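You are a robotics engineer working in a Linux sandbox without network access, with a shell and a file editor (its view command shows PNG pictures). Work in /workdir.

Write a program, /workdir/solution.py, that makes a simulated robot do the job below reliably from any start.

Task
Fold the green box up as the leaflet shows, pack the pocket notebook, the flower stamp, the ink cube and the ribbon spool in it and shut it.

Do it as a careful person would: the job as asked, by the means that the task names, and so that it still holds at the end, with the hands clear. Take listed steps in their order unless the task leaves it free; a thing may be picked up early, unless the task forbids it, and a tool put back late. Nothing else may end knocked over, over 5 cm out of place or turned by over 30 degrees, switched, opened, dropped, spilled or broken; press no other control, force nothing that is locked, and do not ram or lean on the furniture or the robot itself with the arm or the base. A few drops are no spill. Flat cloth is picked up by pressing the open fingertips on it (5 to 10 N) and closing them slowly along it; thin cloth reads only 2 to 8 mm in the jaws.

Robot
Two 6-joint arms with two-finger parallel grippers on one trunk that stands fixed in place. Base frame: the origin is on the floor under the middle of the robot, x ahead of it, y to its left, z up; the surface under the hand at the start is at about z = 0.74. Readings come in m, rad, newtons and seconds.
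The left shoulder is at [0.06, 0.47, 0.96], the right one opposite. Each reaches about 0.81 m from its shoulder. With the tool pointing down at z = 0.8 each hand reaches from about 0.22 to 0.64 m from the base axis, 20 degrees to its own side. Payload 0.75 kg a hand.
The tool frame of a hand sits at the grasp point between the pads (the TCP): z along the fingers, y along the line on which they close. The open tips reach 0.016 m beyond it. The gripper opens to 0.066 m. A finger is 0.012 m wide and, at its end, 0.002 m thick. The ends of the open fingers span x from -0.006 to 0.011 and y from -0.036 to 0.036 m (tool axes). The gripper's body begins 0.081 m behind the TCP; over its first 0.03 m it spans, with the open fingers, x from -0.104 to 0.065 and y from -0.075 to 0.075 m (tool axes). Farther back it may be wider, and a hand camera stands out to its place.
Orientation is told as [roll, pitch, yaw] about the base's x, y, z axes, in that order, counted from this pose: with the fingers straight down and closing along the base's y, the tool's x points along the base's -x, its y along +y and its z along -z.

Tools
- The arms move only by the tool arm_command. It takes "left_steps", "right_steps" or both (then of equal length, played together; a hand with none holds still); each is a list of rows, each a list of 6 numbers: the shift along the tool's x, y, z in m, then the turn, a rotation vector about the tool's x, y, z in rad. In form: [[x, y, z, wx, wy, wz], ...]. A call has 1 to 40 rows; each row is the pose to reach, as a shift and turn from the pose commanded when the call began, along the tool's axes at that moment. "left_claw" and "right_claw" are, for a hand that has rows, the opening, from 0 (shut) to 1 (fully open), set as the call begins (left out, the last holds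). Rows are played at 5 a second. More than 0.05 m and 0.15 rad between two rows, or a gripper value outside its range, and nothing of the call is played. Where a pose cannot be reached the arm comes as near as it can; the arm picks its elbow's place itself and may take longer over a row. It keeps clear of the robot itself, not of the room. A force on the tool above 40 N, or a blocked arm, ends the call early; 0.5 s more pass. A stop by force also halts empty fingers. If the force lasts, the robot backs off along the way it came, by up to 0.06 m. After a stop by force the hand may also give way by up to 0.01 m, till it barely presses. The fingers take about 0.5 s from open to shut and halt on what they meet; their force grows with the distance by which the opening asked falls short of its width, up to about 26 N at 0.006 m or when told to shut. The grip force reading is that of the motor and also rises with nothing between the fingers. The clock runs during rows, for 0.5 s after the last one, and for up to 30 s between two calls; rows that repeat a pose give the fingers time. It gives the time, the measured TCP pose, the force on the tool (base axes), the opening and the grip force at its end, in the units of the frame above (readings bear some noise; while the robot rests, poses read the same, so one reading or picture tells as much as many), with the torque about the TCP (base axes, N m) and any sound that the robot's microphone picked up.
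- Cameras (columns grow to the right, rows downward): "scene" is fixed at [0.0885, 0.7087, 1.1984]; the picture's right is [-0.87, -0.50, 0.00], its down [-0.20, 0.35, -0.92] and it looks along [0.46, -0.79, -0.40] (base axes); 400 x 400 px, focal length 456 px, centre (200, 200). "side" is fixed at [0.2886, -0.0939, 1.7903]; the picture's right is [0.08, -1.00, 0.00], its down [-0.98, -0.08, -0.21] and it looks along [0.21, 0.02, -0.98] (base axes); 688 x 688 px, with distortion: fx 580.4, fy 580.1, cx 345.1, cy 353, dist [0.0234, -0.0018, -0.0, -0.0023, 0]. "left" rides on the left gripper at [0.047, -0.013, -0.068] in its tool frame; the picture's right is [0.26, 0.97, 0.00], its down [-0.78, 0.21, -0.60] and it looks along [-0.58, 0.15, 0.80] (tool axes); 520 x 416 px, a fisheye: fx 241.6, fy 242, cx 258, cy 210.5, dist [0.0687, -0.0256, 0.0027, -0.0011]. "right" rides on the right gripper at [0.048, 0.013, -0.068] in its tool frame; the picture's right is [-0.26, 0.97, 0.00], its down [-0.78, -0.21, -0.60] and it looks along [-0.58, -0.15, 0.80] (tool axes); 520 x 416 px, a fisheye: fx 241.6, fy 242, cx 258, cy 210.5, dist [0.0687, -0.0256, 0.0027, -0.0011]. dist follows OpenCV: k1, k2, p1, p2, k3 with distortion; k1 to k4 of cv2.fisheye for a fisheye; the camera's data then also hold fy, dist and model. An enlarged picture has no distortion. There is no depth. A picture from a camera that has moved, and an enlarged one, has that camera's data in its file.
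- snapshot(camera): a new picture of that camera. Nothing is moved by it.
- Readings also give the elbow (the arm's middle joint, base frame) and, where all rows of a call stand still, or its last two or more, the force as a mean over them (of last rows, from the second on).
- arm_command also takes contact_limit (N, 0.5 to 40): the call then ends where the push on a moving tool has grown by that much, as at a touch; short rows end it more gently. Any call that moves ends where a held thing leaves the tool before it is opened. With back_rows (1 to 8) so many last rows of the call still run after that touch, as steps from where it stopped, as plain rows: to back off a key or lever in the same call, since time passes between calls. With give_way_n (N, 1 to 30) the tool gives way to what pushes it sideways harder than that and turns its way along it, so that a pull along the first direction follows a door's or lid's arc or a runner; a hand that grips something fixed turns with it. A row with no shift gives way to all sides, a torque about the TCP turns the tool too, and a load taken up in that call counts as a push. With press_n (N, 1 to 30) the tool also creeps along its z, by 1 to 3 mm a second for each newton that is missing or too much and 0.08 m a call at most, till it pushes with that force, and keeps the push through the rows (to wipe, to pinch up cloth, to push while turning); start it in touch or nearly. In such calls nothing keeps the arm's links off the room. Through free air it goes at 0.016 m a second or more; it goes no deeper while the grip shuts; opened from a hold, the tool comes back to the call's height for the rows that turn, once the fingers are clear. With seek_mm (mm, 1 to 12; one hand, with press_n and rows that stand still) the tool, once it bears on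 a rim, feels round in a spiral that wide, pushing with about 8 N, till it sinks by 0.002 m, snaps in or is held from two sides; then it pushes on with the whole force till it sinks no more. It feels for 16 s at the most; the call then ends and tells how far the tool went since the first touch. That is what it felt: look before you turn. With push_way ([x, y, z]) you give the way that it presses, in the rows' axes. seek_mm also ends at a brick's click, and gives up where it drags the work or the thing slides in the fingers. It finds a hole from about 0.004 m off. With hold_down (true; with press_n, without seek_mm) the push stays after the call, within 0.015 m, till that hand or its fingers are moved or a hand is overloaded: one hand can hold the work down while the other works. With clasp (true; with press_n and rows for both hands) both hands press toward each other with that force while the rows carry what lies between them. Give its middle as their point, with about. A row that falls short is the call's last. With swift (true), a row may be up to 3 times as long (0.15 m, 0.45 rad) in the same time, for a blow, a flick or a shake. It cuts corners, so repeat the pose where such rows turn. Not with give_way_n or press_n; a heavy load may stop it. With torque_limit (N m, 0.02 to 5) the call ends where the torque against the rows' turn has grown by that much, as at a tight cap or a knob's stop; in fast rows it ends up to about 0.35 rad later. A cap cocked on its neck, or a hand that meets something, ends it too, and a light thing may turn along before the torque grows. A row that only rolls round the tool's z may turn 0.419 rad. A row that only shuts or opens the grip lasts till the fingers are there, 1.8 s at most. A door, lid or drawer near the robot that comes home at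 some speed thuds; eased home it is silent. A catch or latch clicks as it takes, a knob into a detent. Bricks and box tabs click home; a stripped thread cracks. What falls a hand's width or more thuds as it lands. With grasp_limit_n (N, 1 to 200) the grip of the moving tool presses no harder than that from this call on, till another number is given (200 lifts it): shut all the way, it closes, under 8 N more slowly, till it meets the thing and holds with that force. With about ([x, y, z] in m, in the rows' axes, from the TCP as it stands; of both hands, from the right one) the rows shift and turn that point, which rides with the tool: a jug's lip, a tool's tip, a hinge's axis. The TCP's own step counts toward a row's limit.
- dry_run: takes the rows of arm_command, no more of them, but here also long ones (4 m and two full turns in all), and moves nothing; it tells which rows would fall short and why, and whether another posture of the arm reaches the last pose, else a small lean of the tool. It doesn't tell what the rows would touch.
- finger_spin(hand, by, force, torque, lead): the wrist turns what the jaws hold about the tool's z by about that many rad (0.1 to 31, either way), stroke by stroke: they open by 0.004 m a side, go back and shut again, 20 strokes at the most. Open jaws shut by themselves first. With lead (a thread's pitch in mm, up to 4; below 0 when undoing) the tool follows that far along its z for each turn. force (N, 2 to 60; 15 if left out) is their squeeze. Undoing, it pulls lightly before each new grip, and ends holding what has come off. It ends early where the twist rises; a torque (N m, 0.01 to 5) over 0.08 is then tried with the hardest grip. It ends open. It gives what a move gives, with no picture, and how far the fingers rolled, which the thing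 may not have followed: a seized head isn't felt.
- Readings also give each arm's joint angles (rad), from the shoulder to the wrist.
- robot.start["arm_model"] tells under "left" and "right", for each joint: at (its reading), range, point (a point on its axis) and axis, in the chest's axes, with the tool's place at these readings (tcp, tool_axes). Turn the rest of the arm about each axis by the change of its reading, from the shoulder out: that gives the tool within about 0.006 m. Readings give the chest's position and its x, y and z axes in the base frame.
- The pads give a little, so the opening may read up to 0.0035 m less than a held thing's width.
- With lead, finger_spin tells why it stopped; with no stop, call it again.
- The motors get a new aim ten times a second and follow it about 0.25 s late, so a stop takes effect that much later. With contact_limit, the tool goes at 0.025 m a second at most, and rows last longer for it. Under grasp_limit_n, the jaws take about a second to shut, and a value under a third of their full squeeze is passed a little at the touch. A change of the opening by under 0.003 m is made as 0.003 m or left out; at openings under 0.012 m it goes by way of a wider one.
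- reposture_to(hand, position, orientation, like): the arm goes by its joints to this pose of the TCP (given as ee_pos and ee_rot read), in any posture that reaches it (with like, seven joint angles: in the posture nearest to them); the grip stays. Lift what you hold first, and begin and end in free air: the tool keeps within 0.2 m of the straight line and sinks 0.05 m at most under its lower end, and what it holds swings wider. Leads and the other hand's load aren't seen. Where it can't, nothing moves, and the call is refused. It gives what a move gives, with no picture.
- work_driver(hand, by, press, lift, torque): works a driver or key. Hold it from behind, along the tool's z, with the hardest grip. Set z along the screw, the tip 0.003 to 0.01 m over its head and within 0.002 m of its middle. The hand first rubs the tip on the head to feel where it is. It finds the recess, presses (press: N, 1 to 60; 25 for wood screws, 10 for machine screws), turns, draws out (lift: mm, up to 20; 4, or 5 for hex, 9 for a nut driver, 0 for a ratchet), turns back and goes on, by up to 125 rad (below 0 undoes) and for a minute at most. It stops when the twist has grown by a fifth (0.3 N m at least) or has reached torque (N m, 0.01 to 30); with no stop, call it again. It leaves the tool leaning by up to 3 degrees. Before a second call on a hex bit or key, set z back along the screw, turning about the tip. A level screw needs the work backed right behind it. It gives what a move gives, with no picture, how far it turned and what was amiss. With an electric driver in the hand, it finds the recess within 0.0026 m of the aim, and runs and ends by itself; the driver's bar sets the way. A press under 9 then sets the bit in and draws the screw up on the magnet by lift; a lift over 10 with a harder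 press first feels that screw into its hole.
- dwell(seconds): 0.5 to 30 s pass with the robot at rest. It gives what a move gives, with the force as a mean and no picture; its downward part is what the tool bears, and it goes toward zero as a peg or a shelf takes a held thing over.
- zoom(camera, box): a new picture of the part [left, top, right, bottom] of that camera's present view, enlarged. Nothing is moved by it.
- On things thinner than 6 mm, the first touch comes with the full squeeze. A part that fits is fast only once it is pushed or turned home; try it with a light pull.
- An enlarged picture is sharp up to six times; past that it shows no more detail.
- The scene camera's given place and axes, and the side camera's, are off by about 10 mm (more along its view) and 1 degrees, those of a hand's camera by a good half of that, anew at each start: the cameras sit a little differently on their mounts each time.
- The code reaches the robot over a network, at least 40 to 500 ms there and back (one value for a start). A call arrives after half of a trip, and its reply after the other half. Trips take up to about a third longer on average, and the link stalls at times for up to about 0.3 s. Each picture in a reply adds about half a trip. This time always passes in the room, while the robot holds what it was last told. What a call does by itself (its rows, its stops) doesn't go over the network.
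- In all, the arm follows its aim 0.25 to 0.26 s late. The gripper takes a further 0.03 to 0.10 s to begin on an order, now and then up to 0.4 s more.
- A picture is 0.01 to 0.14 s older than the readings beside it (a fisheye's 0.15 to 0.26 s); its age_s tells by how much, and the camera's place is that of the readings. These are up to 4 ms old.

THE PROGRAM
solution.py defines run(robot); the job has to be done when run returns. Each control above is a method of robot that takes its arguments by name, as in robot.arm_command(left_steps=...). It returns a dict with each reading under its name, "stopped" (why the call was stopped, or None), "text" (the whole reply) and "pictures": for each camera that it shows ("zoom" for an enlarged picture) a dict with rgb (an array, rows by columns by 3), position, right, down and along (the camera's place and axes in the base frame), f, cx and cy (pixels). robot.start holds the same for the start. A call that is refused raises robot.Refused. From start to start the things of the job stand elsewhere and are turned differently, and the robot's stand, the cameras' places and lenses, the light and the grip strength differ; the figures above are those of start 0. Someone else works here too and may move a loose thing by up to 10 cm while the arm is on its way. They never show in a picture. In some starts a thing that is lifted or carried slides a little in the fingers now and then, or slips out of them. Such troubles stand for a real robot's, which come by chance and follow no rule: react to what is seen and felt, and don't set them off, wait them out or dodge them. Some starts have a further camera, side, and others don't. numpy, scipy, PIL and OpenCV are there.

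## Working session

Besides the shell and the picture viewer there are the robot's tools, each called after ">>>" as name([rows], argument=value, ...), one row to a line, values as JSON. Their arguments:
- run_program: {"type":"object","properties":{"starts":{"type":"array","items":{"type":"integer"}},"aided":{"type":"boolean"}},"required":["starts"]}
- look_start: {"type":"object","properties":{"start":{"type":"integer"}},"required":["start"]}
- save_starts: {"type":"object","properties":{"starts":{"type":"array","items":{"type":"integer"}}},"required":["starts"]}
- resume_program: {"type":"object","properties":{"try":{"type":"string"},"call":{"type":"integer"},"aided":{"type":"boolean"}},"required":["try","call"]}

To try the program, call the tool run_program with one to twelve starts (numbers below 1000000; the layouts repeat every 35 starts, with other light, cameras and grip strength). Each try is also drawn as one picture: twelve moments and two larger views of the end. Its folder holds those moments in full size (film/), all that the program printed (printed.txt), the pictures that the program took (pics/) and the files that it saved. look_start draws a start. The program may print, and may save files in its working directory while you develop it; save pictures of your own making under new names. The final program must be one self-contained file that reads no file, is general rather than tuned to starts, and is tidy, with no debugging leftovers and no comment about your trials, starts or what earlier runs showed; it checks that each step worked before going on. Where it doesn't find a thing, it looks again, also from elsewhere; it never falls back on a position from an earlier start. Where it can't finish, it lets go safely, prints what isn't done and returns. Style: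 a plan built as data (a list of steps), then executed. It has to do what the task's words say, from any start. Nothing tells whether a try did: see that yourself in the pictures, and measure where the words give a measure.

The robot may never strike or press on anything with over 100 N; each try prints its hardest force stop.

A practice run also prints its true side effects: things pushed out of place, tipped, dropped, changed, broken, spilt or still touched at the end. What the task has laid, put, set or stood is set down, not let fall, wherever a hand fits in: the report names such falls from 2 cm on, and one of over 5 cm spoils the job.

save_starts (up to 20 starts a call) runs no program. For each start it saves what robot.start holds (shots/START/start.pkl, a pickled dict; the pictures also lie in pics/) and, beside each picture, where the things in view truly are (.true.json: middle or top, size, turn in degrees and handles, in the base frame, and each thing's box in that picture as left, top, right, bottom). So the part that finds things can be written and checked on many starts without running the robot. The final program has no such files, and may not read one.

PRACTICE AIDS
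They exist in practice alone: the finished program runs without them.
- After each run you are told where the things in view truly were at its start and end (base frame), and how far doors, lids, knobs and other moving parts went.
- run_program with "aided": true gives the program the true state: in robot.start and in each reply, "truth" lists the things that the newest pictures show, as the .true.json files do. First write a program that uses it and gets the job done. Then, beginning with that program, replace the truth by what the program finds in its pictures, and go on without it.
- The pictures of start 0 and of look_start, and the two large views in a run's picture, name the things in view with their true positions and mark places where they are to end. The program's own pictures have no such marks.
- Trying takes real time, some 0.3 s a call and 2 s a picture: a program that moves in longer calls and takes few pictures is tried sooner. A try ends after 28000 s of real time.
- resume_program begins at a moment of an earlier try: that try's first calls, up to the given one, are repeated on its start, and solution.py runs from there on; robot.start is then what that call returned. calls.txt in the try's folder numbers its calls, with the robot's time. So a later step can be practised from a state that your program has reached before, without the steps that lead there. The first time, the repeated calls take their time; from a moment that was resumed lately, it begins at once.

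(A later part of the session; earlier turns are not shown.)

```bash
cd /workdir; cat src/i_run.py src/d_plan.py src/b_box.py
```

```text
# ---------------------------------------------------------------- the plan

Step = namedtuple("Step", "title action arguments watch done")
FAIR, GOOD, TRIES = 0.35, 0.55, 5


def stands(name, low, high=180):
    return lambda work: low <= work.box.angle[name] <= high


def locked(work):
    angle = work.box.angle
    return 83 <= angle["front wall"] <= 97 and (work.clicks >= 2 or angle["wall top"] + angle["inner wall"] > 165)


def shut(work):
    angle = work.box.angle
    return angle["back wall"] + angle["lid"] > 174 and angle["lid"] > 82


def crease_steps(name, goal, low, high):
    return [Step(f"lift the {name}", "stand_up", [name], [name], stands(name, 45)),
            Step(f"fold the {name}", "lay_over", [name, goal], CARRIED[name], stands(name, low, high))]


def ear_step(side, end, goal, low, high):
    name = f"{side} {end} ear"
    return Step(f"turn in the {name}", "turn_ear", [name, goal], [f"{side} side", name], stands(name, low, high))


SURVEY = Step("find the box and the things", "survey", [], None, lambda work: work.calibrated)
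LOCK = Step("lock the inner wall", "roll_front", [], FRONT_WALLS, locked)


def plan(far, near):
    """The steps after the survey. Of two like panels the one far from the robot comes first, which makes room."""
    return [
        Step("slide the blank to the middle", "centre", [], None, lambda work: work.box.near(next(work.stations()), 15, 0.09)),
        *crease_steps(f"{far} side", 94, 88, 101),
        *crease_steps(f"{near} side", 94, 88, 101),
        *[ear_step(side, "front", 85, 72, 97) for side in ("left", "right")],
        *[ear_step(side, "back", 92, 87, 100) for side in ("left", "right")],
        Step("lift the front wall", "lift_front", [], FRONT_WALLS,
             lambda work: sum(work.box.angle[name] for name in FRONT_WALLS) > 15),
        Step("raise the front wall", "raise_front", [], FRONT_WALLS, stands("front wall", 35)),
        LOCK,
        Step("fold the back wall up", "raise_back", [90], ["front wall", *LID], stands("back wall", 28)),
        Step("lay the lid back on the table", "lay_back", [], LID, lambda work: sum(map(work.box.angle.get, LID)) < 8),
        *crease_steps(f"{far} lid wing", 93, 90.5, 98),
        *crease_steps(f"{near} lid wing", 93, 90.5, 98),
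        *crease_steps("lid flap", 82, 76, 86),
        Step("raise the lid again", "raise_back", [82], ["front wall", *LID], stands("back wall", 26)),
        *[Step(f"pack the {name}", "pack", [name], [], lambda work, name=name: work.in_box(name)) for name in THINGS],
        Step("shut the lid", "shut_lid", [], LID, shut),
    ]


class Rehearsal(Packer):
    """Goes through a step in thought, to learn how well it fits and which things lie in its way."""

    def __init__(self, work, ignored=()):
        vars(self).update(copy.deepcopy({name: value for name, value in vars(work).items() if name not in ("robot", "cameras")}))
        self.worst, self.ignored, self.brushed = 1.0, set(ignored), set()
        for hand in self.hands:
            hand.goal = hand.read = self.rest(hand)

    def rate(self, action, arguments):
        try:
            getattr(self, action)(*arguments)
        except Trouble:
            self.worst = -1.0
        return self

    def play(self, postures, pushes=None, widths=None, **options):
        for hand, q in postures.items():
            balls = hand.balls(np.array(q), max(hand.width, (widths or {}).get(hand, 0)))
            self.brushed |= {name for name in self.ignored if block_gap(thing_block(name, self.things[name]), *balls).min() < 12}
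            hand.goal = hand.read = q[-1]
            hand.width = (widths or {}).get(hand, hand.width)

    def in_the_way(self, name):
        self.brushed.add(name)

    def skip(self, *arguments, **options):
        return 0

    call = anchor = look = read_box = box_views = check_box = see_thing = skip

    @staticmethod
    def gripping(hand, low, high):
        return True


class Worker(Packer):
    """Carries the plan out."""

    def stations(self):
        """Places for the box on the table and clear of the leaflet; the handiest come first."""
        def fits(place):
            return inset(self.table, carry(place, OUTLINE["base"])).min() > 5 and self.leaflet_gap(self.box.moved(place)) > 13

        side = self.box.side()
        spots = itertools.product(range(335, 490, 25), range(-200, 80, 30), (0, -12, 12, -24, 24))
        for x, y, yaw in sorted(spots, key=lambda s: abs(s[0] - 412) / 15 + abs(s[1] + 78) / 25 + abs(s[2]) / 5):
            place = shift(x, side * y, self.box.place[2, 3]) @ turn(2, 90 + side * (yaw - 90))
            yield from itertools.islice(filter(fits, (shift(-back, 0, 0) @ place for back in range(0, 25, 6))), 1)

    def loose(self):
        return [name for name in self.things if not self.in_box(name)]

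    def clear(self, names):
        for name in sorted(names, key=lambda name: -abs(self.things[name][1, 3])):
            self.put_aside(name)

    def bring(self, place):
        """Slides the box to a place, after putting aside what lies in its way."""
        self.clear(Rehearsal(self, self.loose()).rate("slide", [place]).brushed)
        self.slide(place)
        self.look()

    def centre(self):
        self.seek([name for name in THINGS if name not in self.things])
        self.bring(next(self.stations()))

    def make_room(self, step):
        """Moves the box and the loose things, if need be, till the hands fit well for a step."""
        for _ in range(3):
            best = Rehearsal(self).rate(step.action, step.arguments)
            if best.worst >= FAIR:
                return
            best, others = (best.worst + 0.1, None, ()), set(self.loose()) - set(step.arguments)
            for place in [None, *itertools.islice(self.stations(), 130)]:
                trial = Rehearsal(self, others)
                if place is not None:
                    trial.assume(place)
                    trial.brush_past([trial.box], others)
                trial.rate(step.action, step.arguments)
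                if trial.worst > best[0] and (place is None or Rehearsal(self, self.loose()).rate("slide", [place]).worst > -1):
                    best = trial.worst, place, trial.brushed
                if best[0] >= GOOD:
                    break
            _, place, names = best
            if place is None and not names:
                return
            self.clear(names)
            if place is not None:
                self.bring(place)

    def let_go(self):
        """Sets down what is held, opens the jaws and draws the hands back from the work."""
        for hand in sorted(self.hands, key=lambda hand: np.linalg.norm(hand.push)):
            hand.reset(hand.read, hand.sent)
            if hand.load and hand.width > 20:
                with suppress(Trouble):
                    self.move(hand, raised(hand.at(), TABLE + GRIP_HEIGHT - hand.at()[2, 3]), step=5, contact_limit=8)
            hand.load = None
            for step in (np.eye(4), shift(0, 0, -45)) if hand.at()[2, 3] < TABLE + 190 else ():
                with suppress(Trouble):
                    self.move(hand, hand.at(hand.goal) @ step, width=min(hand.width + 7 * (hand.width > 1), OPEN), hold=2,
                              grasp_limit_n=200)
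            with suppress(Trouble):
                self.anchor(hand)
        self.park()

    def perform(self, step):
        """Tries a step till it is done; tells whether it is."""
        troubled = False
        for tries_left in range(TRIES, -1, -1):
            try:
                if troubled:
                    self.let_go()
                    if self.calibrated:
                        self.look(step.watch or [])
                        self.seek([name for name in THINGS if name not in self.things])
                troubled = False
                if step.done(self) or not tries_left:
                    break
                if step.watch is not None:
                    self.make_room(step)
                getattr(self, step.action)(*step.arguments)
                if step.watch is not None:
                    self.look(step.watch)
            except Trouble as trouble:
                print(f"While trying to {step.title}: {trouble}.")
                troubled = True
        return not troubled and step.done(self)

    def carry_out(self, steps):
        """Goes through the steps, and back to the lock if that springs open; returns those left undone."""
        index, relapses = 0, 0
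        while index < len(steps) and relapses < 3 and self.perform(steps[index]):
            index += 1
            if LOCK in steps[:index] and self.box.angle["front wall"] < 80:
                print("The front wall has sprung open.")
                index, relapses = steps.index(LOCK), relapses + 1
        with suppress(Trouble):
            self.let_go()
        return steps[index:]


def run(robot):
    work = Worker(robot)
    if work.carry_out([SURVEY]):
        undone = [SURVEY, *plan("right", "left")]
    else:
        undone = work.carry_out(plan(*("right", "left")[::work.box.side()]))
    print("Not done: " + ", ".join(step.title for step in undone) if undone else "The box is folded, packed and shut.")


# ---------------------------------------------------------------- choosing postures and paths

TRUNK = [Block("platform", np.eye(4), np.array([-500, -700, 0]), np.array([190, 700, 835])),
         *[Block("shoulder", shift(60, y, 960), np.array([-60, -60, -125]), np.array([60, 60, 45])) for y in (-470, 470)]]
LEANS = (-25, -15, -8, 0, 8, 15, 25)
Choice = namedtuple("Choice", "score hand options postures")


def finger_shape():
    back = np.repeat(np.arange(0, 60, 1.0), 8)
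    across_share, outer = np.resize(np.linspace(0, 1, 4), len(back)), np.resize([0] * 4 + [1] * 4, len(back))
    return np.stack([(1 - across_share) * (-4.75 - 0.35 * back) + across_share * (4.8 + 0.215 * back),
                     np.where(outer, 2.7 + 0.398 * back, 0.095 * back), -back], 1)


FINGER = finger_shape()
SHUT_FINGERS = np.r_[FINGER, FINGER * [1, -1, 1]]


def jaws(crease, along, lean, flip):
    """Poses whose jaws close across a crease: the inner fingertip out from and above it, the hand rolled inward."""
    def at(out, up, roll=0, width=0):
        return (crease @ shift(along, out, up) @ turn(0, roll) @ turn(1, lean)
                @ shift(-4.8 * np.sign(lean), width / 2, 0) @ turn(0, 180) @ turn(2, 180 * flip))
    return at


def leaning(hand, place, lean, spin, bearing=0):
    """A downward pose at place whose fingers point away from the shoulder by lean."""
    d = place - hand.shoulder
    return pose(place) @ turn(2, np.degrees(np.arctan2(d[1], d[0])) + bearing) @ turn(1, -lean) @ DOWN @ turn(2, spin)


def touching(panel, name, along, out, axes, face=-1):
    """The pose in which shut fingers just touch a panel's outer face (or its inner one: face 1)."""
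    T = pose(carry(panel, [along, out, 0]), axes[:3, :3])
    points = carry(inverse(panel) @ T, SHUT_FINGERS)
    over = (np.abs(points[:, 0]) < BREADTH[name] / 2) & (points[:, 1] < LENGTH[name])
    return pose(face * panel[:3, 2] * ((-face * points[over, 2]).max() + CARD / 2)) @ T


def block_gap(block, centres, radii):
    local = carry(inverse(block.frame), centres)
    return (np.linalg.norm(local - np.clip(local, block.low, block.high), axis=-1) - radii).min(-1)


def ball_gap(a, b):
    (pa, ra), (pb, rb) = a, b
    square = (pa * pa).sum(-1)[..., None] + (pb * pb).sum(-1)[..., None, :] - 2 * pa @ np.swapaxes(pb, -1, -2)
    return (np.sqrt(np.maximum(square, 0)) - ra[:, None] - rb).min(axis=(-1, -2))


class Planner(Rig):
    """Keeps the arms off the room, the work and each other."""

    def __init__(self, robot):
        super().__init__(robot)
        self.table, self.box, self.leaflet, self.things = None, None, None, {}
        self.worst, self.ignored = 1.0, set()

    def in_box(self, name):
        return name in self.things and inset(INSIDE, corners_at(name, inverse(self.box.place) @ self.things[name])).min() > 0

    def assume(self, place):
        """Takes the box, with what is in it, to be at a place."""
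        motion = place @ inverse(self.box.place)
        self.things.update({name: motion @ self.things[name] for name in filter(self.in_box, self.things)})
        self.box = self.box.moved(place)

    def obstacles(self, boxes=None):
        boxes = filter(None, [self.box]) if boxes is None else boxes
        return [*TRUNK, *filter(None, [self.leaflet]), *[block for box in boxes for block in box.blocks()],
                *[thing_block(name, place) for name, place in self.things.items() if name not in self.ignored]]

    def clearance(self, hand, q, width, touch=None, boxes=None, other=True):
        """The free room round the hand in each posture. The fingers may touch the table and what touch names."""
        centres, radii = hand.balls(q, width)
        fingers, body = (centres[..., :FINGERS, :], radii[:FINGERS]), (centres[..., FINGERS:, :], radii[FINGERS:])
        low = (centres, radii) if touch is None else body
        room = (low[0][..., 2] - low[1]).min(-1) - TABLE
        for block in self.obstacles(boxes):
            room = np.minimum(room, block_gap(block, *body) + 8 * (block.name in PANELS))
            if touch is None:
                room = np.minimum(room, block_gap(block, *fingers))
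            elif block.name not in touch:
                room = np.minimum(room, 2 * block_gap(block, *fingers) + 4 + 12 * (block.name in PANELS))
        if other:
            second = self.other(hand)
            room = np.minimum(room, ball_gap((centres, radii), second.balls(second.goal, second.width)))
        return room

    def choices(self, hands, path, width, touch, cost=None, boxes=None, stages=None, other=True, room=20, **options):
        """Rates path(hand, **options) for every mix of the options; the best comes first.

        All poses of the path are held against the boxes, or each against its own of the stages.
        """
        mixes = [dict(zip(options, values)) for values in itertools.product(*options.values())]
        found = []
        for hand in hands if mixes else ():
            q = hand.solve(np.array([path(hand, **mix) for mix in mixes]))
            margin = hand.margin(q)
            fit = np.flatnonzero(margin > 0)
            if not len(fit):
                continue
            if stages:
                rooms = np.min([self.clearance(hand, q[fit, k], width, touch, [box], other)
                                for k, box in enumerate(stages)], 0)
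            else:
                rooms = self.clearance(hand, q[fit], width, touch, boxes, other).min(-1)
            found += [Choice(min(margin[i] / 0.2, free / room, 1) - (cost(**mixes[i]) if cost else 0),
                             hand, mixes[i], q[i]) for i, free in zip(fit, rooms) if free > 0]
        if not found:
            raise Trouble("no posture reaches the work")
        return sorted(found, key=lambda choice: -choice.score)

    def choose(self, choices):
        self.worst = min(self.worst, choices[0].score)
        return choices[0]

    def route(self, hand, q, width):
        """A path by the joints to posture q, lifted as far as it has to be."""
        lift = np.array([0, -1, 0, 0, 1, 0])

        def above(posture, height):
            steps = posture + np.arange(0, 0.9, 0.02)[:, None] * lift
            steps = np.clip(steps, LOW + 0.03, HIGH - 0.03)
            return steps[np.argmin(np.abs(hand.at(steps)[:, 2, 3] - height))]

        def rows(*stops):
            return np.concatenate([np.linspace(a, b, int(np.abs((b - a) * [1.2, 1.2, 1, 1, 1, 0.7]).max() / 0.08) + 2)[1:]
                                   for a, b in zip(stops, stops[1:])])

        routes = [rows(hand.goal, q)]
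        for between, height in itertools.product(([], [self.rest(hand)]), (90, 130, 180, 240, 300)):
            routes.append(rows(hand.goal, *[above(p, TABLE + height) for p in (hand.goal, *between, q)], q))
        ends = self.clearance(hand, np.array([hand.goal, q]), width)
        lacks = []
        for postures in routes:
            gone = [np.linalg.norm(hand.at(postures)[:, :3, 3] - hand.at(end)[:3, 3], axis=1) for end in (hand.goal, q)]
            wanted = np.minimum(25, np.minimum(ends[0] + 0.15 * gone[0], ends[1] + 0.15 * gone[1]) - 2)
            room = self.clearance(hand, postures, width)
            lacks.append((wanted - room).max() if (room > np.minimum(3, wanted - 3)).all() else np.inf)
            if lacks[-1] <= 0:
                break
        if min(lacks) == np.inf:
            raise Trouble(f"no free way for the {hand.name} hand")
        return list(routes[np.argmin(lacks)])

    def travel(self, hand, T, width=None):
        q = hand.solve(T) if np.ndim(T) == 2 else T
        hand.trim = np.zeros(6)
        self.play({hand: self.route(hand, q, max(hand.width, width or 0))}, {hand: np.zeros(3)},
                  None if width is None else {hand: width})

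    @staticmethod
    def rest(hand):
        return np.array([-0.25, -0.25, 1.6, 0, 1.5, 0])

    def park(self, *hands):
        for hand in hands or self.hands:
            if np.abs(hand.goal - self.rest(hand)).max() > 0.02:
                self.travel(hand, self.rest(hand))
                self.anchor(hand)


# ---------------------------------------------------------------- the box

CARD = 3.0
Panel = namedtuple("Panel", "parent hinge outward outline")
Block = namedtuple("Block", "name frame low high")


def symmetric(*half):
    return [*half, *[(-x, y) for x, y in reversed(half)]]


def both_sides(name, parent, hinge, outward, outline):
    """A panel on the right of the blank and its mirror image on the left."""
    mirror = np.array([-1, 1])
    return {name.format("right"): Panel(parent.format("right"), hinge, outward, np.array(outline)),
            name.format("left"): Panel(parent.format("left"), hinge * mirror, outward * mirror,
                                       np.array(outline)[::-1] * mirror)}


def across(name, parent, y, *half):
    return {name: Panel(parent, (0, y), (0, np.sign(y)), np.array(symmetric(*half)))}


# Outlines and creases as they lie in the flat blank: origin in the middle of the base, y toward the lid.
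PANELS = {
    "base": Panel(None, (0, 0), (0, 1), np.array(symmetric((86.5, -81.6), (86.5, 81.6)))),
    **both_sides("{} side", "base", (86.5, 0), (1, 0), [(86.5, -78.3), (133.5, -78.3), (133.5, 78.3), (86.5, 78.3)]),
    **both_sides("{} front ear", "{} side", (110.8, -78.3), (0, -1),
                 [(89.8, -137.8), (121.3, -137.8), (131.8, -118), (131.8, -78.3), (89.8, -78.3)]),
    **both_sides("{} back ear", "{} side", (110.8, 78.3), (0, 1),
                 [(89.8, 78.3), (131.8, 78.3), (131.8, 113), (121.3, 132.5), (89.8, 132.5)]),
    **across("front wall", "base", -81.6, (88, -128.6), (88, -81.6)),
    **across("wall top", "front wall", -128.6, (83.5, -135.2), (83.5, -128.6)),
    **across("inner wall", "wall top", -135.2, (30, -180), (32, -182.8), (63, -182.8), (65, -180), (80.7, -180),
             (83.5, -135.2)),
    **across("back wall", "base", 81.6, (86.5, 81.6), (86.5, 128.6)),
    **across("lid", "back wall", 128.6, (82.1, 128.6), (82.1, 281.7)),
    **both_sides("{} lid wing", "lid", (82.1, 205), (1, 0),
                 [(82.1, 135), (89.5, 136.7), (97.3, 141.5), (105.4, 150.2), (113.5, 163), (121.3, 178),
                  (121.3, 260), (82.1, 275.3)]),
    **across("lid flap", "lid", 281.7, (77, 281.7), (65.7, 320.5)),
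}
INSIDE = np.array([(-77, -64), (77, -64), (77, 75), (-77, 75)], float)
FRONT_WALLS, LID = ["front wall", "wall top", "inner wall"], ["back wall", "lid"]
CREASED = [name for name in PANELS if name != "base"]
# A crease's frame has x along the crease, y out along the unfolded panel and z out of the inner face.
CREASE = {name: pose(np.r_[p.hinge, 0], np.stack([np.cross([*p.outward, 0], Z), [*p.outward, 0], Z], 1))
          for name, p in PANELS.items()}
OUTLINE = {name: carry(inverse(CREASE[name]), np.c_[p.outline, np.zeros(len(p.outline))]) for name, p in PANELS.items()}
LENGTH = {name: outline[:, 1].max() for name, outline in OUTLINE.items()}
BREADTH = {name: np.ptp(outline[:, 0]) for name, outline in OUTLINE.items()}


def full_height(name, spots, margin=12):
    """Those of the spots along a crease at which its panel has its whole length."""
    edge = OUTLINE[name][OUTLINE[name][:, 1] > LENGTH[name] - 1, 0]
    return [spot for spot in spots if edge.min() + margin <= spot <= edge.max() - margin]


class Box:
    """Where the box stands and how far each crease is folded."""

    def __init__(self, place):
        self.place = place
        self.angle = dict.fromkeys(PANELS, 0.0)

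    def folded(self, angles):
        box = Box(self.place)
        box.angle = {**self.angle, **angles}
        return box

    def pressed(self):
        """The box as it is when a finger holds its lid down on the table."""
        return self.folded({"back wall": 0, "lid": 0})

    def moved(self, place):
        box = Box(place)
        box.angle = dict(self.angle)
        return box

    def near(self, place, way, rad):
        return np.abs(apart(self.place, place) / np.repeat([way, rad], 3)).max() < 1

    def side(self):
        """1 if the lid lies to the robot's left, -1 if to its right."""
        return 1 if self.place[1, 1] > 0 else -1

    def crease(self, name):
        parent = PANELS[name].parent
        return self.place if parent is None else self.panel(parent) @ inverse(CREASE[parent]) @ CREASE[name]

    def panel(self, name):
        return self.crease(name) @ turn(0, self.angle[name])

    def blocks(self):
        return [Block(name, self.panel(name), outline.min(0) - Z * CARD / 2, outline.max(0) + Z * CARD / 2)
                for name, outline in OUTLINE.items()]
```

```bash
cd /workdir; cat src/c_see.py
```

```text
# ---------------------------------------------------------------- pictures

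TABLE = 740.0
Edges = namedtuple("Edges", "owner points normals targets sigmas")


def blurred(image, sigma):
    return cv2.GaussianBlur(image.astype(np.float32), (0, 0), sigma)


def disc(radius):
    return cv2.getStructuringElement(cv2.MORPH_ELLIPSE, (2 * radius + 1, 2 * radius + 1))


def table_colour(picture):
    """The colour of the table round the largest green patch, as gains that average 1."""
    rgb = blurred(picture["rgb"], 1) + 6
    green = (rgb[..., 1] > 1.2 * rgb[..., 0]) & (rgb[..., 1] > 1.08 * rgb[..., 2])
    count, labels, stats, _ = cv2.connectedComponentsWithStats(green.astype(np.uint8))
    if count < 2 or stats[1:, 4].max() < 300:
        return None
    patch = (labels == 1 + stats[1:, 4].argmax()).astype(np.uint8)
    ring = rgb[cv2.dilate(patch, disc(14)) > cv2.dilate(patch, disc(4))]
    ring = ring[ring[:, 1] > 1.25 * np.median(rgb[patch > 0, 1])]
    return np.median(ring / ring.mean(1, keepdims=True), 0) if len(ring) > 50 else None


class View:
    """A picture, balanced so that the table is grey, and the place of its camera."""

    def __init__(self, picture, place, white):
        self.place, self.model, self.dist = place, picture.get("model"), picture.get("dist")
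        self.focal = np.array([picture["f"], picture.get("fy", picture["f"])])
        self.centre = np.array([picture["cx"], picture["cy"]]) - 0.5
        self.rgb = picture["rgb"] / np.float32(white)
        red, green, blue = np.moveaxis(self.rgb, -1, 0)
        self.green = green - red - 3 * np.maximum(blue - 1.1 * green, 0)
        light = blurred(green, 0.8)
        share = blurred(self.green, 0.8) / (light + 8)
        card = share > 0.17
        dark = ~card & (light < (0.95 * np.percentile(light[card], 70) if card.sum() > 200 else 0))
        dark &= blurred(red - green, 0.8) < 0.08 * light + 4
        robot = cv2.morphologyEx(dark.astype(np.uint8), cv2.MORPH_OPEN, disc(3))
        self.known = 1 - cv2.dilate(robot, disc(2)).astype(np.float32)
        self.card = np.clip((share - 0.16) / 0.1, -1, 1) * self.known

    def coloured(self, hue, saturation):
        hues, saturations, values = np.moveaxis(cv2.cvtColor(blurred(self.rgb, 0.6), cv2.COLOR_RGB2HSV), -1, 0)
        return ((np.abs(wrap(hues - hue)) < 13) & (saturations > saturation) & (values > 25)).astype(np.float32)

    def grey(self):
        """1 where the picture has the table's colour, -1 where it shows something else, 0 on the robot."""
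        saturations = cv2.cvtColor(blurred(self.rgb, 1.5) + 4, cv2.COLOR_RGB2HSV)[..., 1]
        return np.where(saturations < 0.075, 1, -1) * self.known

    def project(self, points):
        x, y, z = np.moveaxis(carry(inverse(self.place), points), -1, 0)
        if self.model == "fisheye":
            off = np.hypot(x, y) + 1e-9
            angle = np.minimum(np.arctan2(off, z), 1.5)
            scale = angle * np.polyval([*self.dist[::-1], 1], angle ** 2) / off
            x, y = x * scale, y * scale
        else:
            x, y = x / np.maximum(z, 1e-3), y / np.maximum(z, 1e-3)
            if self.dist is not None:
                k1, k2, p1, p2, k3 = self.dist
                r2 = np.minimum(x * x + y * y, 2)
                scale = np.polyval([k3, k2, k1, 1], r2)
                x, y = (x * scale + 2 * p1 * x * y + p2 * (r2 + 2 * x * x),
                        y * scale + 2 * p2 * x * y + p1 * (r2 + 2 * y * y))
        return np.stack([x, y], -1) * self.focal + self.centre

    def sample(self, image, points):
        """The image's values where the points show; 0 for those out of the picture."""
        u, v = np.moveaxis(self.project(points), -1, 0)
        return map_coordinates(image, [v, u], order=1)

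    def pixel(self, points):
        """The size of a pixel at the points."""
        return np.linalg.norm(points - self.place[:3, 3], axis=-1) / self.focal[0]


def grid(xs, ys, z):
    return np.stack(np.broadcast_arrays(xs[:, None], ys, z), -1).astype(float)


def search(views, points, weights, around, reach, swing, step=5.0, swing_step=3.0):
    """The pose on the table, near around, at which the weighted points show greenest, and its score."""
    cells = np.ceil(np.array(reach) / step).astype(int)
    rim = int(np.linalg.norm(points[:, :2], axis=1).max() / step) + 2
    xs, ys = (around[i, 3] + step * np.arange(-cells[i] - rim, cells[i] + rim + 1) for i in (0, 1))
    heights, layer = np.unique(np.round(points[:, 2] / step), return_inverse=True)
    maps = [sum(view.sample(view.card, grid(xs, ys, around[2, 3] + step * height)) for view in views)
            for height in heights]
    best = -np.inf, None
    for yaw in heading(around) + np.arange(-swing, swing + 0.01, swing_step):
        corners = np.round(carry(turn(2, yaw), points)[:, :2] / step).astype(int) + rim
        scores = sum(weight * maps[k][i:i + 2 * cells[0] + 1, j:j + 2 * cells[1] + 1]
                     for (i, j), k, weight in zip(corners, layer, weights))
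        i, j = np.unravel_index(scores.argmax(), scores.shape)
        if scores[i, j] > best[0]:
            best = scores[i, j], shift(xs[rim + i], ys[rim + j], around[2, 3]) @ turn(2, yaw)
    return best[1], best[0] / np.abs(weights).sum()


# ---------------------------------------------------------------- seeing the box

def sides(outline):
    return list(zip(outline, np.roll(outline, -1, 0)))


def bounding_planes(name):
    """Normals, offsets and whether it is green, for each face of a panel. The cut edges are brown."""
    hull = cv2.convexHull(OUTLINE[name][:, :2].astype(np.float32))[:, 0]
    faces = [(0, 0, side, CARD / 2, 1) for side in (-1, 1)]
    for a, b in sides(hull):
        normal = unit(np.array([b[1] - a[1], a[0] - b[0]]))
        middle = carry(CREASE[name], [*(a + b) / 2, 0])
        joined = [n for n in CREASED if name in (n, PANELS[n].parent) and abs(carry(inverse(CREASE[n]), middle)[1]) < 0.1
                  and np.hypot(*(b - a)) < 1.4 * BREADTH[n] + 12]
        faces.append((*normal, 0, normal @ a, bool(joined)))
    return np.array(faces, np.float32)


def rim_points(name, gap=5):
    """Points along the outline of both faces of a panel, and the outline's direction there."""
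    found = [(a + unit(b - a) * along + side * Z * CARD / 2, unit(b - a))
             for a, b in sides(OUTLINE[name]) for side in (-1, 1)
             for along in np.arange(3, np.linalg.norm(b - a) - 2.5, gap)]
    return np.moveaxis(np.array(found), 1, 0)


def face_points(name, gap=13):
    low, high = OUTLINE[name].min(0), OUTLINE[name].max(0)
    points = grid(*[np.linspace(low[i] + 2, high[i] - 2, int((high[i] - low[i]) / gap) + 2) for i in (0, 1)], 0)
    points = points.reshape(-1, 3)
    return points[(points @ FACES[name][:, :3].T < FACES[name][:, 3]).all(1)]


FACES = {name: bounding_planes(name) for name in PANELS}
RIMS = {name: rim_points(name) for name in PANELS}
SPOTS = {name: face_points(name) for name in PANELS}
CARRIED = {name: [name] for name in PANELS}
for _name in reversed(CREASED):
    CARRIED[PANELS[_name].parent] += CARRIED[_name]


def cast(box, eye, points, names=PANELS):
    """For the rays from eye through the points: how far on each meets the box (1 at its point), and if on green."""
    rays = (points - eye).reshape(-1, 3).astype(np.float32)
    depth, green = np.full(len(rays), np.inf, np.float32), np.zeros(len(rays), np.float32)
    for name in names:
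        T, faces = box.panel(name), FACES[name]
        normals = (faces[:, :3] @ T[:3, :3].T).astype(np.float32)
        slope = normals @ rays.T + np.float32(1e-9)
        reach = (faces[:, 3] - normals @ (eye - T[:3, 3])).astype(np.float32)[:, None] / slope
        entries = np.where(slope < 0, reach, 0)
        entry = entries.max(0)
        hit = np.flatnonzero((entry > 0) & (entry < np.minimum(depth, np.where(slope > 0, reach, np.inf).min(0))))
        depth[hit], green[hit] = entry[hit], faces[entries[:, hit].argmax(0), 4]
    return depth.reshape(points.shape[:-1]), green.reshape(points.shape[:-1])


def match(view, image, known, points, normals, expected, step, least):
    """Finds where, along its normal, the image runs like expected(spots) near each point."""
    stride = step * view.pixel(points)
    spots = points[:, None] + np.arange(-14, 15)[:, None] * (stride[:, None] * normals)[:, None]
    pattern = gaussian_filter1d(expected(spots[:, 5:-5]), 1.6, axis=1, mode="nearest")[:, 3:-3]
    pattern = pattern - pattern.mean(1, keepdims=True)
    seen = sliding_window_view(view.sample(blurred(image, max(1.5 * step - 0.5, 0.3)), spots), 13, 1)
    clear = sliding_window_view(view.sample(known, spots), 13, 1).min(-1) > 0.5
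    seen = seen - seen.mean(-1, keepdims=True)
    power, overlap = (pattern ** 2).sum(1)[:, None] + 1e-3, (seen * pattern[:, None]).sum(-1)
    likeness = overlap / np.sqrt(power * ((seen ** 2).sum(-1) + 1e-3))
    peaks = ((overlap >= np.maximum(np.roll(overlap, 1, 1), np.roll(overlap, -1, 1))) & clear & (likeness > 0.75)
             & (overlap > least * power))[:, 1:-1]
    best = 1 + (peaks * (overlap * likeness ** 2)[:, 1:-1] / (1 + (np.arange(-7, 8) / 7) ** 2)).argmax(1)
    before, at, after = (likeness[np.arange(len(points)), best + k] for k in (-1, 0, 1))
    offset = best - 8 + np.clip((after - before) / np.maximum(4 * at - 2 * before - 2 * after, 1e-4), -1, 1)
    good = peaks.any(1) & (power[:, 0] > 0.25)
    return good, points + (offset * stride)[:, None] * normals, stride


def box_edges(view, box, step):
    """Measures in a view those edges of the box at which green should end; also names the panels of all it tried."""
    eye = view.place[:3, 3]
    owner = np.concatenate([[name] * RIMS[name].shape[1] for name in PANELS])
    points = np.concatenate([carry(box.panel(name), RIMS[name][0]) for name in PANELS])
    along = np.concatenate([RIMS[name][1] @ box.panel(name)[:3, :3].T for name in PANELS])
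    normals = np.cross(unit(points - eye), along)
    keep = (np.linalg.norm(normals, axis=1) > 0.35) & (view.sample(view.known, points) > 0)
    owner, points, normals = owner[keep], points[keep], unit(normals[keep])
    depth, green = cast(box, eye, points[:, None] + np.array([-0.05, 0.05])[:, None] * normals[:, None])
    keep = (green[:, 0] != green[:, 1]) & (np.abs(depth.min(1) - 1) * np.linalg.norm(points - eye, axis=1) < 1.5)
    owner, points, normals = owner[keep], points[keep], normals[keep]
    if not len(points):
        return Edges(owner, points, normals, points, np.zeros(0)), owner
    good, targets, stride = match(view, view.green, view.known, points, normals,
                                  lambda spots: cast(box, eye, spots)[1], step, 6)
    return Edges(owner[good], points[good], normals[good], targets[good], stride[good] + 0.15), owner


def camera_slopes(view, edges):
    """How each edge's miss grows with a nudge of the camera."""
    R = view.place[:3, :3]
    return -np.c_[edges.normals @ R, np.cross(edges.points - view.place[:3, 3], edges.normals) @ R]


def misses(edges):
    return ((edges.points - edges.targets) * edges.normals).sum(1)


def robust_step(slopes, miss, sigmas, moved, spreads):
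    """The change that best removes the misses, held back by the spreads; also its information and the weights."""
    slopes, miss, change = slopes / sigmas[:, None], miss / sigmas, np.zeros(len(spreads))
    for tolerance in (8, 5, 3, 2, 1.4, 1, 1):
        weights = 1 / (1 + ((miss + slopes @ change) / tolerance) ** 2) ** 2
        information = slopes.T @ (slopes * weights[:, None]) / 3
        change = -np.linalg.solve(information + np.diag(spreads ** -2.0),
                                  slopes.T @ (weights * miss) / 3 + moved / spreads ** 2)
    return change, information, weights


def place_camera(view, given, measure, steps, spreads):
    """Moves a view's camera till the edges that measure(step) finds fit; returns their information and number."""
    for step in steps:
        edges = measure(step)
        change, information, weights = robust_step(camera_slopes(view, edges), misses(edges), edges.sigmas,
                                                   apart(given, view.place), np.repeat(spreads, 3))
        view.place = view.place @ nudge(change)
    return information, weights.sum()


def place_on_blank(view, blank, reach, swing):
    """Corrects a view's camera by the flat blank."""
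    seen, _ = search([view], *blank_pattern(), blank.place, (reach, reach), swing)
    given, view.place = view.place, blank.place @ inverse(seen) @ view.place
    return place_camera(view, given, lambda step: box_edges(view, blank, step)[0], (4, 3, 2, 1.2, 0.7, 0.7), (15, 0.05))


def blank_pattern(gap=14):
    """Points on and round the flat blank: 1 for green, -1 for not."""
    points = grid(np.arange(-161, 162, gap), np.arange(-210, 350, gap), CARD / 2).reshape(-1, 3)
    return points, 2 * cast(Box(np.eye(4)), 1e5 * Z, points)[1] - 1


def find_place(views, box, reach, swing):
    points = np.concatenate([carry(inverse(box.place) @ box.panel(name), SPOTS[name]) for name in PANELS])
    box.place, _ = search(views, points, np.ones(len(points)), box.place, (reach, reach), swing, 4.0, 2.0)


def find_angles(views, box, ranges):
    """Sets a crease, and some of those beyond it, to the mix of angles that explains the green in the views best."""
    name = next(iter(ranges))
    boxes = [box.folded(dict(zip(ranges, angles))) for angles in itertools.product(*ranges.values())]
    corners = np.concatenate([carry(other.panel(n), OUTLINE[n]) for other in boxes for n in CARRIED[name]])
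    middle, scores = corners.mean(0), np.zeros(len(boxes))
    for view in views:
        eye = view.place[:3, 3]
        if (middle - eye) @ view.place[:3, 2] < 40:
            continue
        flat = (corners - eye) * (np.linalg.norm(middle - eye) / ((corners - eye) @ unit(middle - eye)))[:, None]
        axes = np.linalg.svd(flat - flat.mean(0), full_matrices=False)[2]
        local = flat @ axes.T
        gap = max(1.3, np.sqrt(np.ptp(local[:, 0]) * np.ptp(local[:, 1]) / 9000))
        points = grid(*[np.arange(local[:, i].min() - 3, local[:, i].max() + 3, gap) for i in (0, 1)], local[0, 2])
        points = points.reshape(-1, 3)
        points = (points + gap * np.random.default_rng(0).uniform(-0.5, 0.5, points.shape) * [1, 1, 0]) @ axes + eye
        card = view.sample(view.card, points)
        points, card = points[card != 0], card[card != 0]
        behind, green = cast(box, eye, points, [n for n in PANELS if n not in CARRIED[name]])
        for i, other in enumerate(boxes):
            depth, own = cast(other, eye, points, CARRIED[name])
            scores[i] += gap ** 2 * (np.where(depth < behind, own, green) @ card)
    box.angle = boxes[scores.argmax()].angle


def fit_box(views, box, spreads, steps=(2, 1.2, 0.7, 0.7)):
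    """Fits place and angles to the edges; returns for each panel how many edge points fit and how many should."""
    prior = np.r_[15, 15, 5, [spreads.get(name, 1.5) for name in CREASED],
                  np.repeat([(0.4, 7e-4 + 2e-6 * np.linalg.norm((view.place - box.place)[:3, 3])) for view in views], 3)]
    moved, own, views = np.zeros(len(prior)), 3 + len(CREASED), [copy.copy(view) for view in views]
    for step in steps:
        found, tried = zip(*[box_edges(view, box, step) for view in views])
        edges = Edges(*map(np.concatenate, zip(*found)))
        turning = [np.cross(T[:3, axis], edges.points - T[:3, 3]) * np.isin(edges.owner, CARRIED[name])[:, None]
                   for T, axis, name in [(box.place, 2, "base")] + [(box.crease(n), 0, n) for n in CREASED]]
        slopes = np.c_[edges.normals[:, :2], np.radians((np.array(turning) * edges.normals).sum(-1)).T,
                       block_diag(*[camera_slopes(view, part) for view, part in zip(views, found)])]
        change, _, weights = robust_step(slopes, misses(edges), edges.sigmas, moved, prior)
        moved += change
        box.place = shift(*change[:2], 0) @ box.place @ turn(2, change[2])
        box.angle.update({name: box.angle[name] + d for name, d in zip(CREASED, change[3:own])})
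        for view, d in zip(views, change[own:].reshape(-1, 6)):
            view.place = view.place @ nudge(d)
    tried = np.concatenate(tried)
    return {name: np.array([(weights[edges.owner == name] > 0.25).sum(), (tried == name).sum()]) for name in PANELS}


def explain(views, box, names, reach, chains=()):
    """Fits the box to the views, searching the named creases and first the chains of creases anew.

    Returns how many edge points fit, how many should, and the panels that do not fit.
    """
    find_place(views, box, reach, reach / 4)
    for ranges in chains * 2:
        find_angles(views, box, ranges)
        find_place(views, box, reach, reach / 4)
    for _ in range(3):
        fit_box(views, box, dict.fromkeys(names, 10), (3, 1.5))
        for name in names + names[:-1]:
            find_angles(views, box, {name: np.arange(-70 if "ear" in name else -2, 126, 2.0)})
        tally = fit_box(views, box, dict.fromkeys(names, 6))
        unexplained = [name for name in CREASED if tally[name][1] > 30 and tally[name][0] < 0.25 * tally[name][1]]
        if set(unexplained) <= set(names):
            break
        names = [name for name in CREASED if name in names + unexplained]
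    return *sum(tally.values()), unexplained


# ---------------------------------------------------------------- seeing the rest

# A thing looks alike when turned by its period; so many corners of its foot have its colour.
# Its slot is its place in the box, where the jaws hold it along the slot's x.
Kind = namedtuple("Kind", "size period corners hue saturation slot")
THINGS = {"pocket notebook": Kind(np.array([55, 85, 16]), 180, 2, 223, 0.36, shift(0, 37, CARD / 2) @ turn(2, 90)),
          "ribbon spool": Kind(np.array([46, 46, 18]), 15, 24, 256, 0.22, shift(0, -26, CARD / 2)),
          "flower stamp": Kind(np.array([38, 38, 20]), 90, 4, 25, 0.17, shift(50, -24, CARD / 2) @ turn(2, 90)),
          "ink cube": Kind(np.array([34, 34, 20]), 90, 4, -4, 0.28, shift(-51, -24, CARD / 2) @ turn(2, 90))}
AREA = (130, 860), (-760, 760)
LEAFLET_LEAN = turn(1, 30)
# The leaflet's figures: to the left of its middle, up from its foot, half width and half height.
FIGURES = [(149, 51, 44, 30), (23, 52, 52, 35), (-128, 48, 35, 35),
           *[(y, up, 46, 22) for y in (149, 50, -50, -152) for up in (137, 223)]]


def ring(count):
    angles = np.arange(count) * 360 / count
    return np.c_[cos(angles), sin(angles)]


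def find_leaflet(views):
    """The leaning leaflet as a block, found by its green figures; None if no view shows it."""
    spots = [((0, y + size * wide * a, up + size * high * b), weight * high / 35)
             for y, up, wide, high in FIGURES for size, weight in ((0.55, 1), (1.35, -1)) for a, b in ring(8)]
    points, weights = map(np.array, zip(*spots))
    foot, score = search(views, carry(LEAFLET_LEAN, points), weights, shift(620, 0, TABLE), (220, 520), 36, 6.0)
    if score > 0.35:
        return Block("leaflet", foot @ LEAFLET_LEAN, np.array([-4, -216, 0]), np.array([150, 216, 315]))


def find_table(views, gap=5):
    """The corners of the part of the table's top that the views show."""
    points = grid(*[np.arange(*span, gap) for span in AREA], TABLE)
    votes = sum(view.sample(view.grey(), points) for view in views)
    top = cv2.morphologyEx((votes > 0.5).astype(np.uint8), cv2.MORPH_OPEN, disc(2))
    _, labels, stats, _ = cv2.connectedComponentsWithStats(top)
    top = (top > 0) & (stats[labels, 4] * gap ** 2 > 15000)
    if not top.any():
        raise Trouble("the table is not in view")
    return cv2.convexHull(points[top][:, :2].astype(np.float32))[:, 0].astype(float)


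def inset(corners, points):
    """How far the points lie inside a convex outline whose corners run anticlockwise."""
    along = unit(np.roll(corners, -1, 0) - corners)
    inward = np.c_[-along[:, 1], along[:, 0]]
    return (points[..., :2] @ inward.T - (corners * inward).sum(1)).min(-1)


def footprint(name):
    kind = THINGS[name]
    return (ring(24) if kind.corners > 4 else np.array([(1, -1), (1, 1), (-1, 1), (-1, -1)])) * kind.size[:2] / 2


def corners_at(name, place):
    return carry(place, np.c_[footprint(name), np.zeros(len(footprint(name)))])


def thing_block(name, place):
    size = THINGS[name].size
    return Block(name, place, size * [-0.5, -0.5, 0], size * [0.5, 0.5, 1])


def find_thing(view, name, table, area=AREA, gap=2.0):
    """The patch of a thing's colour that best has its shape: the doubt in mm, and its place."""
    kind, eye, ways = THINGS[name], view.place[:3, 3], ring(36)
    points = grid(*[np.arange(*span, gap) for span in area], TABLE + kind.size[2])
    mask = view.sample(view.coloured(kind.hue, kind.saturation), points) > 0.5
    mask[mask] = inset(table, points[mask]) > 3
    yaws = np.radians(np.arange(0, 360, 1.5))
    top = footprint(name) @ np.swapaxes(about(2, yaws)[:, :2, :2], 1, 2)
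    best = np.inf, None
    for outline in cv2.findContours(mask.astype(np.uint8), cv2.RETR_EXTERNAL, cv2.CHAIN_APPROX_SIMPLE)[0]:
        rim = points[outline[:, 0, 1], outline[:, 0, 0]]
        if cv2.contourArea(cv2.convexHull(outline)) * gap ** 2 < 0.5 * kind.size[0] * kind.size[1]:
            continue
        foot = (top + (eye[:2] - rim[:, :2].mean(0) - top) * kind.size[2] / (eye[2] - TABLE))[:, :kind.corners]
        beyond = (rim[:, :2] @ ways.T).max(0) - (np.concatenate([top, foot], 1) @ ways.T).max(1)
        centres = 2 * beyond @ ways / len(ways)
        rest = beyond - centres @ ways.T - np.clip(beyond.mean(1, keepdims=True), -2.5, 1)
        doubts = np.sqrt((rest ** 2).mean(1)) + view.pixel(rim[0]) / 2
        i = doubts.argmin()
        if doubts[i] < best[0]:
            best = doubts[i], pose(np.r_[centres[i], TABLE], about(2, yaws[i]))
    return best


# ---------------------------------------------------------------- calibrating

def finger_edges(view, image, width, step):
    """Measures the outline of the dark fingers in a view whose place is given in the tool's frame."""
    points, along, inside = [], [], []
    for side in (-1, 1):
        inner, outer = np.array([-1.25, width / 2, 16]), np.array([8.3, width / 2 + 2.7, 16])
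        for start, way, lengths in ((inner, X, np.linspace(2.4, 7.2, 5)),
                                    (inner, np.array([-0.35, 0.095, -1]), np.linspace(2, 50, 16)),
                                    (outer, np.array([0.215, 0.398, -1]), np.linspace(2, 30, 12))):
            points += [(start + length * way) * [1, side, 1] for length in lengths]
            along += [way * [1, side, 1]] * len(lengths)
            inside += [np.array([2, side * (width / 2 + 4), 0])] * len(lengths)
    points = np.array(points)
    normals = unit(np.cross(points - view.place[:3, 3], along))
    normals *= np.sign(((points - inside) * normals).sum(1))[:, None]
    bright = np.tile(np.clip(np.arange(-9, 10) + 0.5, 0, 1), (len(points), 1))
    good, targets, stride = match(view, image, np.ones_like(image), points, normals, lambda spots: bright, step, 25)
    return Edges(None, points[good], normals[good], targets[good], stride[good] + 0.1)


def whitening(information, floor):
    """The matrix that turns a miss of a measured pose into standard deviations."""
    doubt = np.linalg.inv(information + np.diag(np.repeat([100, 0.3], 3) ** -2.0)) + np.diag(np.repeat(floor, 3) ** 2)
    return np.linalg.cholesky(np.linalg.inv(doubt)).T


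def see_fingers(hand, views):
    """The place of a hand's camera by its fingers, and the whitening of that."""
    view = copy.copy(views[0])
    view.place, image = hand.given_mount, np.percentile([v.rgb[..., 1] for v in views], 75, axis=0)
    information, count = place_camera(view, view.place, lambda step: finger_edges(view, image, hand.width, step),
                                      (4, 4, 3, 2, 1.2, 0.7, 0.7), (4, 0.01))
    if count < 25:
        raise Trouble(f"the {hand.name} camera does not show its fingers")
    return view.place, whitening(information, (0.15, 0.001))


def fit_arms(hands, blank, sightings, fingers):
    """Fits the joints' offsets, the shoulders, the cameras' mounts and the blank's place to where the cameras were.

    A sighting is a hand, its posture, its camera's pose in the blank's frame and the whitening of that.
    Returns each sighting's miss in standard deviations.
    """
    first = blank.place
    spreads = np.r_[40, 40, 6, np.tile([0.04] * 6 + [6] * 3 + [0.01, 0.01, 1e-4] + [4] * 3 + [0.01] * 3, 2)]

    def errors(scaled):
        x = scaled * spreads
        blank.place = shift(*x[:2], 0) @ first @ turn(2, x[2])
        for hand, own in zip(hands, x[3:].reshape(2, 18)):
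            hand.offsets, hand.mount = own[:6], hand.given_mount @ nudge(own[12:])
            hand.base = pose(hand.shoulder) @ nudge(own[6:12]) @ pose(-hand.shoulder)
        return np.array([white @ apart(blank.place @ seen, hand.camera(q)) for hand, q, seen, white in sightings]
                        + [white @ apart(seen, hand.mount) for hand, (seen, white) in zip(hands, fingers)])

    scaled, weights = np.zeros(len(spreads)), np.ones(len(sightings) + 2)
    for tolerance in (30, 10, 5, 3, 3):
        miss = errors(scaled)
        slopes = np.stack([(errors(scaled + 1e-3 * e) - miss) / 1e-3 for e in np.eye(len(scaled))], -1)
        for _ in range(4):
            weighted = (slopes * weights[:, None, None]).reshape(-1, len(scaled))
            change = -np.linalg.solve(weighted.T @ slopes.reshape(-1, len(scaled)) + np.eye(len(scaled)),
                                      weighted.T @ miss.ravel() + scaled)
            weights = 1 / (1 + ((miss + slopes @ change) ** 2).mean(1) / tolerance ** 2) ** 2
        scaled += change
    return np.sqrt((errors(scaled) ** 2).mean(1))[:-2]
```

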